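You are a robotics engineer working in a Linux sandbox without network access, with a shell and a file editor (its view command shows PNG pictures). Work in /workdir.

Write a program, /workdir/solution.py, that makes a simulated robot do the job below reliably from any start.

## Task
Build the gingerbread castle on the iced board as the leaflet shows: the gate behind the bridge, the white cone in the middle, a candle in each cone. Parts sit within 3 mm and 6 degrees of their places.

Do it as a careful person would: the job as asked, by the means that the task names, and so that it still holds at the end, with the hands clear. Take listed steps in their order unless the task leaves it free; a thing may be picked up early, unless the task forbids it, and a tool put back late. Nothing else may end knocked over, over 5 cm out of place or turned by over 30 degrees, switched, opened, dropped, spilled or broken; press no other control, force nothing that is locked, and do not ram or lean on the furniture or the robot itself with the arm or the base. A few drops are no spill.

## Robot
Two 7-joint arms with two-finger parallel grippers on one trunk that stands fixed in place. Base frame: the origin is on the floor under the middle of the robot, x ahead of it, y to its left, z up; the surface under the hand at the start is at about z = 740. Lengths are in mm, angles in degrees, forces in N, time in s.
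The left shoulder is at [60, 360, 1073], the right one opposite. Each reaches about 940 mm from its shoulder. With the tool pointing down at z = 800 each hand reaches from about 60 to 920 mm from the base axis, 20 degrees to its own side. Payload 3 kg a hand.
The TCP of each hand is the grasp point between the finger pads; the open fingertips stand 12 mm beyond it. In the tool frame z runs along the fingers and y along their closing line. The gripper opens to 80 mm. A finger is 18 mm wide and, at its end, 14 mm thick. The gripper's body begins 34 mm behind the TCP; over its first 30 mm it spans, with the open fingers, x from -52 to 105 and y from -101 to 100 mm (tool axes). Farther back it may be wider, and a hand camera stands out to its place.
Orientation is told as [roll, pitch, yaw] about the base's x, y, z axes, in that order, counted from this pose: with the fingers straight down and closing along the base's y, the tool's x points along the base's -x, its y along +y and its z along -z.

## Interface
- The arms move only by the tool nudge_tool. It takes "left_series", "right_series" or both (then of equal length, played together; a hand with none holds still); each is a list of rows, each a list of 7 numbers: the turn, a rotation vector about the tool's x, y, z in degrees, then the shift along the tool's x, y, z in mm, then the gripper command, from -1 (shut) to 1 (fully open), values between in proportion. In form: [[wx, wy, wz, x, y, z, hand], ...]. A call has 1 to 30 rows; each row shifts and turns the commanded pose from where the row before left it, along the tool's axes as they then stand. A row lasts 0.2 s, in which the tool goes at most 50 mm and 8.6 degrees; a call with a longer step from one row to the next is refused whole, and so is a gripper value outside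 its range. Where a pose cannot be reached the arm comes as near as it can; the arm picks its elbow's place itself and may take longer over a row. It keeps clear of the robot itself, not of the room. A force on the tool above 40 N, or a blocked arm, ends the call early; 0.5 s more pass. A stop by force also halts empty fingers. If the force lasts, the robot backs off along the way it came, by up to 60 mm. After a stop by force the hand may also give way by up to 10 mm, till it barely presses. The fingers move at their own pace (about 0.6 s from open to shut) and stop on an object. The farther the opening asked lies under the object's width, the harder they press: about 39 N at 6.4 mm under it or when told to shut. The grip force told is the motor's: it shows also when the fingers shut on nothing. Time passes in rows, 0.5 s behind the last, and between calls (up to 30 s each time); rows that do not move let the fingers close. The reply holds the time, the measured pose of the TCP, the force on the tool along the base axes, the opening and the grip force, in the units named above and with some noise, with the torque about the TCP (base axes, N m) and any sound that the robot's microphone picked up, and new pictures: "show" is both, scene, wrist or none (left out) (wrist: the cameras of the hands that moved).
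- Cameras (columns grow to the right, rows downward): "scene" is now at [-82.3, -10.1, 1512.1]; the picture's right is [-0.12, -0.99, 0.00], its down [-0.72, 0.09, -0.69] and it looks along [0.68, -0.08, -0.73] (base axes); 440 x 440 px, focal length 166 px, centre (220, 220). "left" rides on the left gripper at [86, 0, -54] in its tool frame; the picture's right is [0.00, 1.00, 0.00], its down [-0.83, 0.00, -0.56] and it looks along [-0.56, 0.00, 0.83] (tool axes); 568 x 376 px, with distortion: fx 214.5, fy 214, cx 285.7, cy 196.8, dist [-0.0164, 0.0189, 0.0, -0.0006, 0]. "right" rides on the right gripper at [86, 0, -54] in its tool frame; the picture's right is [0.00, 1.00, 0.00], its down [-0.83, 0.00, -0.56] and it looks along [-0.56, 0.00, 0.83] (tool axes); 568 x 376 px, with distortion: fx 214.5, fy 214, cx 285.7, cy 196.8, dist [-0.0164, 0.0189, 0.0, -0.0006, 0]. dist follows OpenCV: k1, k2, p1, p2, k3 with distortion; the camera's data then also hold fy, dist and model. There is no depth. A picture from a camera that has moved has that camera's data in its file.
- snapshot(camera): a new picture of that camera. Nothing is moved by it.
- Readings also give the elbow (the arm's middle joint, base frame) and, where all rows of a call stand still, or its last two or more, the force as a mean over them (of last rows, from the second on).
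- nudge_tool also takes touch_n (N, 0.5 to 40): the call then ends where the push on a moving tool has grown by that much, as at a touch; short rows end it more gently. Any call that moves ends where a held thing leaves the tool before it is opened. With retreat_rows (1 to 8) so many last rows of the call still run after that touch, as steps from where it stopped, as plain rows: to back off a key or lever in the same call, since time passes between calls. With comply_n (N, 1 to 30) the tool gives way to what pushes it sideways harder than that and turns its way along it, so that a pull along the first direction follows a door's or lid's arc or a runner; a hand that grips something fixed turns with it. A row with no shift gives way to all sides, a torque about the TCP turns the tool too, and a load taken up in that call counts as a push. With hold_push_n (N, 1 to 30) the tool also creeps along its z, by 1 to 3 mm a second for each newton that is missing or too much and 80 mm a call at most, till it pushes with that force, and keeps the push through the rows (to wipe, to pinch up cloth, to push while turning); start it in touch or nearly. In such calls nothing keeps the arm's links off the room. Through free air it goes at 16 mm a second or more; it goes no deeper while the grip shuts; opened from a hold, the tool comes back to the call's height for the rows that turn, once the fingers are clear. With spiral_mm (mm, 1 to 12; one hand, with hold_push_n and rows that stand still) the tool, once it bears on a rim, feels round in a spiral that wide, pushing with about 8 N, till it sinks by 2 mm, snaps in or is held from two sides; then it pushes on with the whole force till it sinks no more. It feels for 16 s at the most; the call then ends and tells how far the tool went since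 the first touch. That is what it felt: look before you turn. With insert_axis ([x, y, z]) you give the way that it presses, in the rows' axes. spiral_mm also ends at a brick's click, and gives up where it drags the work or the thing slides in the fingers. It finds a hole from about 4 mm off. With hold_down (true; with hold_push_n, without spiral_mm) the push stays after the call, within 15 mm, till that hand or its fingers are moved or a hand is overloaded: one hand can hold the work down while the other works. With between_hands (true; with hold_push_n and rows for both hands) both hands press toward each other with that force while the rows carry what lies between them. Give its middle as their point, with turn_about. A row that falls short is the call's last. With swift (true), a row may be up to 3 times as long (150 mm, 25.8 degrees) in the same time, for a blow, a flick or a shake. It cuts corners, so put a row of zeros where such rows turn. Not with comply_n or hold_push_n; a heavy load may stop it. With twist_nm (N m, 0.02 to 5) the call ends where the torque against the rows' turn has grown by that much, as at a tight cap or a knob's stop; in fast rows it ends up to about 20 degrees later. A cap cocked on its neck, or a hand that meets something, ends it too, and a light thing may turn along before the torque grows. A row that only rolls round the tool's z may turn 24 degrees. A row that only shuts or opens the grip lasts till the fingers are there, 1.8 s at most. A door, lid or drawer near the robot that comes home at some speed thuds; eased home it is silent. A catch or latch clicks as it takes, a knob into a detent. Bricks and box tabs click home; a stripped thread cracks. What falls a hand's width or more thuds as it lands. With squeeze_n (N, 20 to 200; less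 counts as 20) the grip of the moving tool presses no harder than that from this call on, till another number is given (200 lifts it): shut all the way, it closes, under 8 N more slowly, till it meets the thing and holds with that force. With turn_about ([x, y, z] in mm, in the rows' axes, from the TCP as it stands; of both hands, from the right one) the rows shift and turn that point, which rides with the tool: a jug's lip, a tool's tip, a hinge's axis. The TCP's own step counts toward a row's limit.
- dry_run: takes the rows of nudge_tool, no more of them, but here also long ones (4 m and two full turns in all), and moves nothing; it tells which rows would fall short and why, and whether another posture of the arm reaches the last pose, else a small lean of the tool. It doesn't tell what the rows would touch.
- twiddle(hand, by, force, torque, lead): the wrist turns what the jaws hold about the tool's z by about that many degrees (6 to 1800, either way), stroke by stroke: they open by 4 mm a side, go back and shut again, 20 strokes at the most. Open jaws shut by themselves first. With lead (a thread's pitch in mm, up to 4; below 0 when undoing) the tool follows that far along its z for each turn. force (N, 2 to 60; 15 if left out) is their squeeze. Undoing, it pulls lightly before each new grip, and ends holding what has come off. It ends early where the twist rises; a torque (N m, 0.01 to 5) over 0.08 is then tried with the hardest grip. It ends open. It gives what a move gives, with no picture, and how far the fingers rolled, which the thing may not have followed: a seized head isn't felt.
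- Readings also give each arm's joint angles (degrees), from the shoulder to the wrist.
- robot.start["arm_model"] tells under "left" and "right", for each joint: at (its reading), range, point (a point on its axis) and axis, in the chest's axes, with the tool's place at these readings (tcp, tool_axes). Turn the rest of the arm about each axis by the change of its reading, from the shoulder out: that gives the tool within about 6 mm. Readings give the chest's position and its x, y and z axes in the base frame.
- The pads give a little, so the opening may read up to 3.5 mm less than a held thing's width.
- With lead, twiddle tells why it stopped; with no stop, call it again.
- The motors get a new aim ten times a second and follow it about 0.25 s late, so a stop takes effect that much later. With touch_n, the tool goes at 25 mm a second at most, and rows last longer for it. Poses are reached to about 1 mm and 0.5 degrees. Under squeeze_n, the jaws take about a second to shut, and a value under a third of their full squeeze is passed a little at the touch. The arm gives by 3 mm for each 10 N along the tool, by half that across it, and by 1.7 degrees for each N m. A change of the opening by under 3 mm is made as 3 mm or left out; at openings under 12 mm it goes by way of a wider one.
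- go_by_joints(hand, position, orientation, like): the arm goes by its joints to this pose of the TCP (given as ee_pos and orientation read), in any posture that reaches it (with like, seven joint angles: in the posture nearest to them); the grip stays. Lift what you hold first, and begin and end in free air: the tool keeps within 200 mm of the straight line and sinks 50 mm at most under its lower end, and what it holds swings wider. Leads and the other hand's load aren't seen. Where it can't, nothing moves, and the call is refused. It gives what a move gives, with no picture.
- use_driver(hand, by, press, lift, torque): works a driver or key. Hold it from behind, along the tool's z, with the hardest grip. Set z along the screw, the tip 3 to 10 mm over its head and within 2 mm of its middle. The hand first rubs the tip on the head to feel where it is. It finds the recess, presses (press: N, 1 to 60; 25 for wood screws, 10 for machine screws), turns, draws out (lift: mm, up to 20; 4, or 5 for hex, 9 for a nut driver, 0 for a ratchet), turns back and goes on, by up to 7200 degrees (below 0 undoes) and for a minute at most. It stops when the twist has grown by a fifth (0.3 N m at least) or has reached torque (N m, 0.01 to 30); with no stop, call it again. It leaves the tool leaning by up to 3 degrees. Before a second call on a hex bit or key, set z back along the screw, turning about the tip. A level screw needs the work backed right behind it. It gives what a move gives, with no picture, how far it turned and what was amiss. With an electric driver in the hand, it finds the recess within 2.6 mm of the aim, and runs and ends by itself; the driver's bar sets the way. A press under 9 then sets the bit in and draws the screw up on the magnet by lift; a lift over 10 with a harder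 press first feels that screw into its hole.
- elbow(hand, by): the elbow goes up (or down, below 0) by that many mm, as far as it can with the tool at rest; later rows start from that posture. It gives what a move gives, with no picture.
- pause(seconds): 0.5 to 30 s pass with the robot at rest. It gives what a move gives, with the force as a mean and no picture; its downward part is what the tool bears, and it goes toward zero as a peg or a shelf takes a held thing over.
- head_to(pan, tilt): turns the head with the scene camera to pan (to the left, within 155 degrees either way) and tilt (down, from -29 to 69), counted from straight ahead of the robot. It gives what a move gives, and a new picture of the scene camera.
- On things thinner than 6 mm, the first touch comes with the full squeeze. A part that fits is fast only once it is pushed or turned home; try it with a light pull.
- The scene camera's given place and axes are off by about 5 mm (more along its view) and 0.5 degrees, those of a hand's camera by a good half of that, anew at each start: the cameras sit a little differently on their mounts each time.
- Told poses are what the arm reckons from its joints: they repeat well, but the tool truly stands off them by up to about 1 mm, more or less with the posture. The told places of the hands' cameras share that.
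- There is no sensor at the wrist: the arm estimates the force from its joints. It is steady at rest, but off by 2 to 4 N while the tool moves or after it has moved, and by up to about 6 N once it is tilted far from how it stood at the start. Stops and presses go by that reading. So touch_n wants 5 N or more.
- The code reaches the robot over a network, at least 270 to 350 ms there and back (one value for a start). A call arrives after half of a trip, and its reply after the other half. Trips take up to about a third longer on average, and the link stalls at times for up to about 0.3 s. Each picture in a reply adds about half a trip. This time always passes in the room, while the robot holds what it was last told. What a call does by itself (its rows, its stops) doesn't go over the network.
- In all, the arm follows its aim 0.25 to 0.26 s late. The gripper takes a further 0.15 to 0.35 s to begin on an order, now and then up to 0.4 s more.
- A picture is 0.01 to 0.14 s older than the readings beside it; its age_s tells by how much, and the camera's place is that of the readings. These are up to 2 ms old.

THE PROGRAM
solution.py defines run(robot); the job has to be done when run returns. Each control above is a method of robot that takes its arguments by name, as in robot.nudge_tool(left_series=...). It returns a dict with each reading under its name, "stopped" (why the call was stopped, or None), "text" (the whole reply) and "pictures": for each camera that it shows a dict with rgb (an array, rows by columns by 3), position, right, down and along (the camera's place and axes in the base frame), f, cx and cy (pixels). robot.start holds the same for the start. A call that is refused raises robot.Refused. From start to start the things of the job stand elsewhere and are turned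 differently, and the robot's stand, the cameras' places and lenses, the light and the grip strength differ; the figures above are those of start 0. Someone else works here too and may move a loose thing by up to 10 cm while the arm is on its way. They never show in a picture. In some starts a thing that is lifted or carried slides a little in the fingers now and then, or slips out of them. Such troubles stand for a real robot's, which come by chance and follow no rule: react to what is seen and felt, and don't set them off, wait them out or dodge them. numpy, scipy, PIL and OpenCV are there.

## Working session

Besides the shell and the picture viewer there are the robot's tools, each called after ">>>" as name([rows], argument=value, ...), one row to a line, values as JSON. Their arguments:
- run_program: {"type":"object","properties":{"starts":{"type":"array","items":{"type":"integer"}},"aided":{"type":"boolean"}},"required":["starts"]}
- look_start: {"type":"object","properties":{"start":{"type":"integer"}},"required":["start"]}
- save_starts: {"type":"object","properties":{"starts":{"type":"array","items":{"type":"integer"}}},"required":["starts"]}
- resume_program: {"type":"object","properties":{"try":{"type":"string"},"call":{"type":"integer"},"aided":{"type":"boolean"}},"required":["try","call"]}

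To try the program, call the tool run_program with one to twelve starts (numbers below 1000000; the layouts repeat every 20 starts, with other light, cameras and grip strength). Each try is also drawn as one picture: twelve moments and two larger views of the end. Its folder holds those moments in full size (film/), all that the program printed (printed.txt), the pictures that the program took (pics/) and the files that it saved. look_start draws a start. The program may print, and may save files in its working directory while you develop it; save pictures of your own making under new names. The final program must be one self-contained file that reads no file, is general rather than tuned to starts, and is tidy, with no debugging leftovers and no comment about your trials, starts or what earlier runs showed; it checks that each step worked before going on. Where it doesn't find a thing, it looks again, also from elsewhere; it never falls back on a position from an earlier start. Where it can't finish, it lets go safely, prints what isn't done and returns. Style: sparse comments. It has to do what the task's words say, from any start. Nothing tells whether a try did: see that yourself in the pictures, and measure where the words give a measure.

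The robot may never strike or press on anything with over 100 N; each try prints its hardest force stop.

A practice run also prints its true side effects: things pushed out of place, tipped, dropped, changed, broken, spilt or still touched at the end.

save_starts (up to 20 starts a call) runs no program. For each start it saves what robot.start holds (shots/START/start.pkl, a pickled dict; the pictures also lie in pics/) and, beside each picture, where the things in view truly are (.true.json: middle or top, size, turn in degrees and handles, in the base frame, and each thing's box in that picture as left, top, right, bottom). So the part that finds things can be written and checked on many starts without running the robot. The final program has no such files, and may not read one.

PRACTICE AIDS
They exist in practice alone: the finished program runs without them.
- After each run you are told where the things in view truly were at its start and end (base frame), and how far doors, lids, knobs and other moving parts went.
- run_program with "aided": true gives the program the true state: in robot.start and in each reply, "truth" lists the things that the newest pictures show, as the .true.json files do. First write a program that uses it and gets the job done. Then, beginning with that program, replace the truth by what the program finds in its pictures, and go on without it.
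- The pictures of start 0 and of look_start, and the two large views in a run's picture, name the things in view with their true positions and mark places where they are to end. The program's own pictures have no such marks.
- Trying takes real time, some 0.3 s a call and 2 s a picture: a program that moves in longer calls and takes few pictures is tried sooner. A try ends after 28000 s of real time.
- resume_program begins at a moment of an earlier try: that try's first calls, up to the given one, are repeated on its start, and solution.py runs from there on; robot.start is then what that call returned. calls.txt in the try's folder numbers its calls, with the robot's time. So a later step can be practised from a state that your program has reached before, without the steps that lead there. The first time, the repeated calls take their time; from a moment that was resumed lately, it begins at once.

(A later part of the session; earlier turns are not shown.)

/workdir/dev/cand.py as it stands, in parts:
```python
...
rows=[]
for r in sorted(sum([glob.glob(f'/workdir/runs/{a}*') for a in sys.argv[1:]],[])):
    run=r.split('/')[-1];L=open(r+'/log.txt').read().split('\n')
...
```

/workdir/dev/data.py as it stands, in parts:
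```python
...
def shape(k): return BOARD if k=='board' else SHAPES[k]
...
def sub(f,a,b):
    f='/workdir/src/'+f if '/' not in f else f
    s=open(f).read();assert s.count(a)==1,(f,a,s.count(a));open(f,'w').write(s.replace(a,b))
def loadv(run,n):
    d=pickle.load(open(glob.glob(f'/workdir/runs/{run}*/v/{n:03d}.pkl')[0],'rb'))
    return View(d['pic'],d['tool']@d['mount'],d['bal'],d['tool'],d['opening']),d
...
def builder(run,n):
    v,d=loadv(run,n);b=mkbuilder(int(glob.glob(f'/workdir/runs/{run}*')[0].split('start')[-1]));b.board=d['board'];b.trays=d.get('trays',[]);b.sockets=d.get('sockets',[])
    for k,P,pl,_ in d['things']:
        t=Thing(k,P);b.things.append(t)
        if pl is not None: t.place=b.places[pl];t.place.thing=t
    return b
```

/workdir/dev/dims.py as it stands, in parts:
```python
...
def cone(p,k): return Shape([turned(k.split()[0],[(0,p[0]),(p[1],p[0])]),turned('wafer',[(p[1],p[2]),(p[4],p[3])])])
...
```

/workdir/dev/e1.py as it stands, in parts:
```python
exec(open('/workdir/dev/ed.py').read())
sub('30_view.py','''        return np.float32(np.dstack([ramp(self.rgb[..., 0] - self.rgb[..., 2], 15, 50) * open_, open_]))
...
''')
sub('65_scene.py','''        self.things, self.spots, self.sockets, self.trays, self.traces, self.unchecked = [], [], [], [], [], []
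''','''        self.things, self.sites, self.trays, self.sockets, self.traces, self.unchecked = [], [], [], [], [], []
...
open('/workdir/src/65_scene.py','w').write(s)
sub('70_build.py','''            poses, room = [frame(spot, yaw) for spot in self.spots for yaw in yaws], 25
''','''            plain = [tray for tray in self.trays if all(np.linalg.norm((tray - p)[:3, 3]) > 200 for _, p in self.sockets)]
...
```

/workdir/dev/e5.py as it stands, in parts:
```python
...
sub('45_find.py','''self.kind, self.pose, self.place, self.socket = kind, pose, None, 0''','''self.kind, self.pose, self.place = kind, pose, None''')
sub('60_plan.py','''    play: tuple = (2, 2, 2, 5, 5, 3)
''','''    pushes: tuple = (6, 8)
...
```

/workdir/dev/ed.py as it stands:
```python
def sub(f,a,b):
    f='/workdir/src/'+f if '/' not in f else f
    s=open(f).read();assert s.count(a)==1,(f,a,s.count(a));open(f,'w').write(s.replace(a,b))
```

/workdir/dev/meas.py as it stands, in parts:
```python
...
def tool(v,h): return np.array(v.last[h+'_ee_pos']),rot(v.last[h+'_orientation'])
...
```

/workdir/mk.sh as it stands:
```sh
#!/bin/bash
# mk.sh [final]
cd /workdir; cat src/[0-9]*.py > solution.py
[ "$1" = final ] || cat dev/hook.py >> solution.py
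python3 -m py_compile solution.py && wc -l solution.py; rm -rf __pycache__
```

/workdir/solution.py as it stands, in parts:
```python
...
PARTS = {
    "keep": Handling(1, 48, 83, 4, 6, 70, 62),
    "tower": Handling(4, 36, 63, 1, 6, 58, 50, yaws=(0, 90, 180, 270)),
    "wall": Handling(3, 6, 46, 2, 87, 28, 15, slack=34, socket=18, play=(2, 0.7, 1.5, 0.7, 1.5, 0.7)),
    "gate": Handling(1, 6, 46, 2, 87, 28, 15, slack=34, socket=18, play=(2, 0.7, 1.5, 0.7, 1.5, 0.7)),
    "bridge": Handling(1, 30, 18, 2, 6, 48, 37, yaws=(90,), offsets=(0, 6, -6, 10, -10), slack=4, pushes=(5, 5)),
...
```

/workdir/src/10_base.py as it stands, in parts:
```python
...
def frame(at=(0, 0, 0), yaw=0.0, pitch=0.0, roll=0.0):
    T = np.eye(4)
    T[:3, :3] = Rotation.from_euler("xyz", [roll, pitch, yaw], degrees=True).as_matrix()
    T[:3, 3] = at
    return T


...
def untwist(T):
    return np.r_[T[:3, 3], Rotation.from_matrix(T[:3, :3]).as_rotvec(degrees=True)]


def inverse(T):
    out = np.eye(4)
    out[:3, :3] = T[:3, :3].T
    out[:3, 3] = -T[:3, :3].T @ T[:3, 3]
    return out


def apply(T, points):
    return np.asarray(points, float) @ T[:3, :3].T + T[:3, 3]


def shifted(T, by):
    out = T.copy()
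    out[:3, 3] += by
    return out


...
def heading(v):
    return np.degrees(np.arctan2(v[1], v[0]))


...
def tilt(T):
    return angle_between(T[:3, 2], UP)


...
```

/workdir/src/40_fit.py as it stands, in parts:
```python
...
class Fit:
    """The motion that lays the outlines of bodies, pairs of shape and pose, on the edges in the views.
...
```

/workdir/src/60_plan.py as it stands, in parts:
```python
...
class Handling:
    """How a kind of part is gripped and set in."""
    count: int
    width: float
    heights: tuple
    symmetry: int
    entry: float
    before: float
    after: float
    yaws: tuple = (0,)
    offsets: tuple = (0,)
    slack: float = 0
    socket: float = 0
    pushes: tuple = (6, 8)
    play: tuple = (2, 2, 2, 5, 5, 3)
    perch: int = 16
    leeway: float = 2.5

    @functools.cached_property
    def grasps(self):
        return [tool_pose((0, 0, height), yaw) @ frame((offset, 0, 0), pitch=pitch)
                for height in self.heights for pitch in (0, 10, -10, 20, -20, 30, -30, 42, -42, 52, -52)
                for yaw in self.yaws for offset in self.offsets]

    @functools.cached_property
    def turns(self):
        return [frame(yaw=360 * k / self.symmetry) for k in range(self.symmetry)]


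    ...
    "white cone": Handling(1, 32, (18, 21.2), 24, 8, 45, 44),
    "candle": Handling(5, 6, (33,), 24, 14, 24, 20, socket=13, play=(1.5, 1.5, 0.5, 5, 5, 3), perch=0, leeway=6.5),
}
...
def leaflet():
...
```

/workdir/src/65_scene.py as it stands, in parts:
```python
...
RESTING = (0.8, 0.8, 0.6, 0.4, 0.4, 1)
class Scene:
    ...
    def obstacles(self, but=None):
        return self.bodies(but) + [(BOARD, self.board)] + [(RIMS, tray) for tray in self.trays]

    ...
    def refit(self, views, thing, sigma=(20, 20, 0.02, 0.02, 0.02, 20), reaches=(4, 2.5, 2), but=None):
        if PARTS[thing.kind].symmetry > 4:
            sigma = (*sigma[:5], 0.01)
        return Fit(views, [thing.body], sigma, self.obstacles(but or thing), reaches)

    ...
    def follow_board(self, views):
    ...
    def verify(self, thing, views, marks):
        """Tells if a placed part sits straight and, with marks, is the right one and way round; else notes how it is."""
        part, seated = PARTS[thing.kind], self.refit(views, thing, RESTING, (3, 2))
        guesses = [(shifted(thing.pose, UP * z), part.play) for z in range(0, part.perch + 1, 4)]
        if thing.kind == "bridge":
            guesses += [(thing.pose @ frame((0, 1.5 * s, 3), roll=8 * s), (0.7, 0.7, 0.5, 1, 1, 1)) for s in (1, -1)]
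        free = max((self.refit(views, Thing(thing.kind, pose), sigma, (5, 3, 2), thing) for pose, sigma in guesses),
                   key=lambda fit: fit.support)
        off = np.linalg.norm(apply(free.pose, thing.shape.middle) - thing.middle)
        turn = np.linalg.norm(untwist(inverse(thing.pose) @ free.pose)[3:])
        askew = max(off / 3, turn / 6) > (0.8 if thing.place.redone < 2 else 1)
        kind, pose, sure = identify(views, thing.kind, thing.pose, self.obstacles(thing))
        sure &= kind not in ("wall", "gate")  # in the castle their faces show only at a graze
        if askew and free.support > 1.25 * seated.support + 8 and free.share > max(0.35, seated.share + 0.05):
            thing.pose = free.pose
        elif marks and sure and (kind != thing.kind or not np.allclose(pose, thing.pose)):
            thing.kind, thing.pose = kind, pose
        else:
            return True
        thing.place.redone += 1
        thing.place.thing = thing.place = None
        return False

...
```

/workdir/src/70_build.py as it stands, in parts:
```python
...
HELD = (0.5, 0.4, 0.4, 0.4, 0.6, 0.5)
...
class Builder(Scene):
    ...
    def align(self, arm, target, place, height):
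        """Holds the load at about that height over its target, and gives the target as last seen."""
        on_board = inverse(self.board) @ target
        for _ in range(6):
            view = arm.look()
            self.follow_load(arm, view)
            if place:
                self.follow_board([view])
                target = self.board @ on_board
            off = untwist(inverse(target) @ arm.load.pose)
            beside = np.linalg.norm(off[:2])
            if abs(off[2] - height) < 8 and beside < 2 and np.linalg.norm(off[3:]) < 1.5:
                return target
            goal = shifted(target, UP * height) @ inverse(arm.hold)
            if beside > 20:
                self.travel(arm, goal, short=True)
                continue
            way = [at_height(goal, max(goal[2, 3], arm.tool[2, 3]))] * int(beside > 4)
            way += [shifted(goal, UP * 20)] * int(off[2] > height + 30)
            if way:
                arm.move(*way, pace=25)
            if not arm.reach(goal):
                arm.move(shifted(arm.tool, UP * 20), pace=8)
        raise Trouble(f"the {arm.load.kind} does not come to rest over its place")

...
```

```bash
cd /workdir && cat > dev/t.py <<'EOF'
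exec(open('/workdir/dev/data.py').read())
R=[]
for r in sorted(glob.glob('/workdir/runs/01[67]*')):
    run=r.split('/')[-1];L=open(r+'/log.txt').read().split('\n')
    idx=[i for i,l in enumerate(L) if l.startswith('PLAN')]+[len(L)]
    for a,b in zip(idx,idx[1:]):
        if 'candle' not in L[a]: continue
        pl=int(L[a].split()[1]);seq=L[a:b]
        fe=[i for i,l in enumerate(seq) if l.startswith('    near err')]
        if not fe: continue
        i=fe[-1];pre=[int(l.split()[1]) for l in seq[:i] if l.startswith('  look')][-1]
        v,d=loadv(run,pre);B=builder(run,pre);B.follow_board([v]);cone=B.places[pl].on[0].thing
        cand=[t for t,x in zip(B.things,d['things']) if x[3]][0]
        def near(name,at):
            ts=[t for t in d['truth'] if name in t['name'] and np.linalg.norm((t['centre']-at)[:2])<15]
            return np.array(ts[0]['centre']) if ts else None
        c,k=near('candle',cone.middle),near('cone',cone.middle)
        if c is None or k is None: continue
        f=B.refit([v],cone,(1,1,0.3,0.02,0.02,1),(3,2,2));about=frame(v.tool[:3,3],heading(-v.tool[:3,0]))
        g=Fit([v],[cand.body],HELD,B.obstacles(cand),(3,2),about)
        A=about[:2,:2].T
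        true=(c-k)[:2];nom=(cand.middle-cone.middle)[:2];fit=(cand.middle-apply(f.pose,cone.shape.middle))[:2];both=(apply(g.pose,cand.shape.middle)-apply(f.pose,cone.shape.middle))[:2]
        R.append(np.r_[A@(true-nom),A@(true-fit),A@(true-both),f.share,f.extent,g.share])
        if np.linalg.norm(true-nom)>1.3: print(run[-3:],pl,R[-1].round(2))
R=np.array(R);print(len(R),R.mean(0),R.std(0),sep='\n')
EOF
python3 dev/t.py
```

```text
105 16 [ -0.76  -1.21   0.29  -1.19   0.26  -1.17   0.57 128.96   0.79]
119 15 [ -1.4    0.14  -0.73  -0.21  -0.82  -0.19   0.65 131.92   0.84]
138 17 [  1.86   0.67   0.97   0.02   0.84  -0.02   0.52 131.45   0.78]
138 17 [  2.1    0.41   1.29   0.35   1.2    0.32   0.55 130.62   0.8 ]
46
[  0.04   0.03   0.14   0.     0.03   0.     0.62 129.65   0.82]
[0.69 0.5  0.5  0.42 0.51 0.42 0.06 1.35 0.04]
```

```bash
cd /workdir && cat > dev/t.py <<'EOF'
exec(open('/workdir/dev/data.py').read())
R=[]
for r in sorted(glob.glob('/workdir/runs/01[67]*')):
    run=r.split('/')[-1];L=open(r+'/log.txt').read().split('\n')
    if not any('PLAN 19' in l for l in L): continue
    N=len(glob.glob(r+'/v/*.pkl'));vs=[loadv(run,n) for n in (N-2,N-1,N)];B=builder(run,N);views=[v for v,_ in vs];B.follow_board(views);out=[]
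    for pl in B.places[15:]:
        t=pl.thing;seated=B.refit(views,t,RESTING,(3,2));free=B.refit(views,t,PARTS['candle'].play,(5,3,2))
        tr=[x for _,d in vs for x in d['truth'] if 'candle' in x['name'] and np.linalg.norm(x['centre']-t.middle)<15]
        out.append('%s:%.1f/%.1f %d>%d q%.2f'%('%g'%tr[0]['tilt'] if tr else '?',np.linalg.norm(apply(free.pose,t.shape.middle)-t.middle),tilt(free.pose),seated.support,free.support,free.share))
    print(run[-3:],' | '.join(out))
EOF
python3 dev/t.py
```

```text
100 ?:0.6/0.3 123>124 q0.86 | ?:0.4/0.4 141>140 q0.80 | 0:0.1/0.1 135>134 q0.85 | 0:0.7/0.1 151>152 q0.87 | 0:0.3/0.3 155>155 q0.86
101 0:0.9/0.2 122>121 q0.84 | 0:1.0/0.4 147>150 q0.84 | ?:0.7/0.3 110>112 q0.82 | 0:0.3/0.3 114>114 q0.81 | ?:0.4/0.3 153>153 q0.85
102 ?:0.4/0.1 119>120 q0.83 | 0:0.7/0.1 145>143 q0.80 | ?:0.5/0.1 111>111 q0.82 | 0:1.3/0.3 120>120 q0.88 | 0:0.4/0.0 149>148 q0.82
104 ?:0.6/0.2 119>119 q0.81 | 0:0.4/1.5 119>117 q0.78 | 0:0.3/0.4 114>114 q0.83 | 0:0.6/0.2 150>151 q0.88 | ?:0.0/0.3 155>155 q0.86
105 ?:0.4/0.2 105>106 q0.81 | 0:0.7/0.2 128>130 q0.81 | 0:0.9/0.4 137>140 q0.86 | 0:0.3/0.2 156>157 q0.88 | ?:0.3/0.4 155>155 q0.86
106 ?:0.3/0.2 111>112 q0.83 | ?:0.8/0.2 142>144 q0.80 | 0:0.9/0.2 118>117 q0.83 | 0:0.5/0.8 53>54 q0.83 | 0:0.1/0.3 153>154 q0.86
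107 0:0.3/0.2 122>122 q0.84 | ?:0.4/0.0 140>140 q0.80 | 0:0.6/0.1 109>108 q0.85 | 0:0.5/0.4 126>124 q0.85 | ?:0.4/0.2 153>154 q0.86
117 0:0.6/0.1 108>107 q0.84 | 0:0.3/0.7 123>124 q0.81 | 0:0.3/0.5 138>139 q0.84 | ?:0.4/0.2 150>149 q0.83 | ?:0.2/0.3 157>159 q0.88
119 0:0.2/0.4 123>124 q0.81 | ?:0.2/0.7 104>104 q0.77 | 0:0.7/0.3 147>147 q0.82 | 0:0.1/0.2 141>142 q0.87 | ?:0.4/0.2 149>152 q0.84
123 0:0.9/0.3 150>152 q0.86 | 0:1.2/0.6 109>111 q0.83 | ?:0.2/0.2 121>120 q0.77 | ?:0.4/0.3 133>134 q0.83 | 0:0.4/0.1 152>153 q0.85
128 0:0.4/0.2 114>115 q0.83 | ?:0.9/0.4 136>138 q0.78 | ?:0.6/0.2 110>110 q0.83 | 0:0.7/0.6 90>92 q0.85 | 0:0.3/0.0 153>153 q0.85
129 0:0.7/0.0 121>122 q0.82 | 0:0.6/0.2 143>143 q0.79 | 0:0.2/0.0 105>107 q0.81 | ?:0.4/0.4 91>91 q0.81 | ?:0.4/0.4 153>155 q0.86
131 0:0.3/0.2 118>118 q0.84 | ?:0.4/0.5 149>149 q0.85 | 0:0.4/0.2 105>107 q0.85 | ?:0.9/0.7 82>83 q0.78 | 0:0.2/0.3 155>155 q0.86
132 ?:0.1/0.1 149>148 q0.83 | 0:0.4/0.2 112>111 q0.79 | 0:0.2/0.3 71>72 q0.85 | 0:0.1/0.4 111>113 q0.84 | ?:0.5/0.2 145>146 q0.86
133 0:0.9/0.2 122>122 q0.83 | ?:0.4/0.2 145>143 q0.80 | ?:0.8/0.7 103>101 q0.79 | 0:0.4/0.6 97>97 q0.86 | 0:0.2/0.1 155>155 q0.86
134 0:0.7/1.1 80>81 q0.77 | 0:0.1/0.6 96>97 q0.77 | ?:0.2/0.1 154>155 q0.87 | 0:0.4/0.6 154>158 q0.88 | ?:0.5/0.2 152>153 q0.85
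135 0:0.3/0.4 122>122 q0.82 | ?:0.5/0.3 147>147 q0.82 | 0:0.7/0.2 109>112 q0.83 | 4:1.7/3.8 62>85 q0.80 | ?:0.3/0.2 150>148 q0.82
136 0:0.2/0.3 148>147 q0.82 | 0:0.6/0.0 108>108 q0.79 | 0:1.2/0.9 64>66 q0.83 | ?:0.5/0.1 107>107 q0.80 | ?:0.3/0.4 144>145 q0.87
138 ?:0.1/0.1 122>123 q0.83 | 0:0.6/0.6 119>120 q0.82 | 5:2.2/4.8 73>115 q0.87 | 0:0.7/0.2 155>155 q0.88 | ?:0.2/0.5 157>156 q0.87
139 0:0.4/0.5 113>115 q0.76 | ?:0.4/0.0 99>97 q0.75 | 0:0.2/0.5 145>145 q0.81 | 0:0.8/0.3 133>132 q0.82 | ?:0.3/0.4 153>154 q0.85
```

```bash
cd /workdir && cat > dev/e.py <<'EOF'
exec(open('/workdir/dev/ed.py').read())
sub('60_plan.py','''    leeway: float = 2.5
''','''    leeway: float = 2.5
    good: float = 0.8
''')
sub('60_plan.py','''    "candle": Handling(5, 6, (33,), 24, 14, 24, 20, socket=13, play=(1.5, 1.5, 0.5, 5, 5, 3), perch=0, leeway=6.5),''',
'''    "candle": Handling(5, 6, (33,), 24, 14, 24, 20, socket=13, play=(1.5, 1.5, 0.5, 5, 5, 3), perch=0, leeway=6.5, good=0.5),''')
sub('65_scene.py','(0.8 if thing.place.redone < 2 else 1)','(part.good if thing.place.redone < 2 else 1)')
sub('65_scene.py','free.support > 1.25 * seated.support + 8','free.support > 1.2 * seated.support + 6')
sub('70_build.py','''                target = self.board @ on_board
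''','''                target = self.board @ on_board
            if place and place.kind == "candle":
                cone = self.refit([view], place.on[0].thing, (1.5, 1.5, 0.3, 0.02, 0.02, 1), (3, 2, 2))
                target = shifted(target, (cone.pose - target)[:3, 3] * (1, 1, 0) * cone.plain)
''')
EOF
python3 dev/e.py; cat > dev/insp.py <<'EOF'
# replays the inspections of logged runs
exec(open('/workdir/dev/data.py').read())
n=0
for r in sorted(sum([glob.glob(f'/workdir/runs/{a}*') for a in sys.argv[1:]],[])):
    run=r.split('/')[-1];L=open(r+'/log.txt').read().split('\n');looks=[];step=1;ends=[]
    for l in L:
        if l.startswith('  look'): looks.append(int(l.split()[1]))
        if l.startswith('PLAN'):
            s=leaflet()[int(l.split()[1])].step
            if s>step: ends.append((step,looks[-1]));step=s
    if step==6: ends.append((6,looks[-1]))
    for s,N in ends:
        views=[loadv(run,k)[0] for k in (N-2,N-1,N)];B=builder(run,N);B.follow_board(views)
        if s==4: B.places[9].close_ups=[loadv(run,N-3)[0]]
        for p in B.places[::-1]:
            if p.thing and not any(o.thing and p in o.on for o in B.places):
                t=p.thing;P=t.pose;n+=1
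                if not B.verify(t,views+p.close_ups,p.step==s): print(run,s,B.places.index(p),t.kind,untwist(inverse(P)@t.pose))
print(n)
EOF
(timeout 570 python3 dev/insp.py 016 > dev/o1.txt &); timeout 570 python3 dev/insp.py 017; sleep 10; cat dev/o1.txt
```

```text
017_start135 6 18 candle [ 0.23  0.07 -0.01  3.56 -1.35  0.  ]
017_start138 6 17 candle [ 0.16  0.29 -0.05 -0.08 -4.72  0.  ]
420
356
```

```bash
cd /workdir && ./mk.sh && python3 -c "import solution" && rm -f log.txt; df -h /workdir | tail -1
```

```text
1768 solution.py
/dev/vda        252G  9.1G   73G  12% /
```

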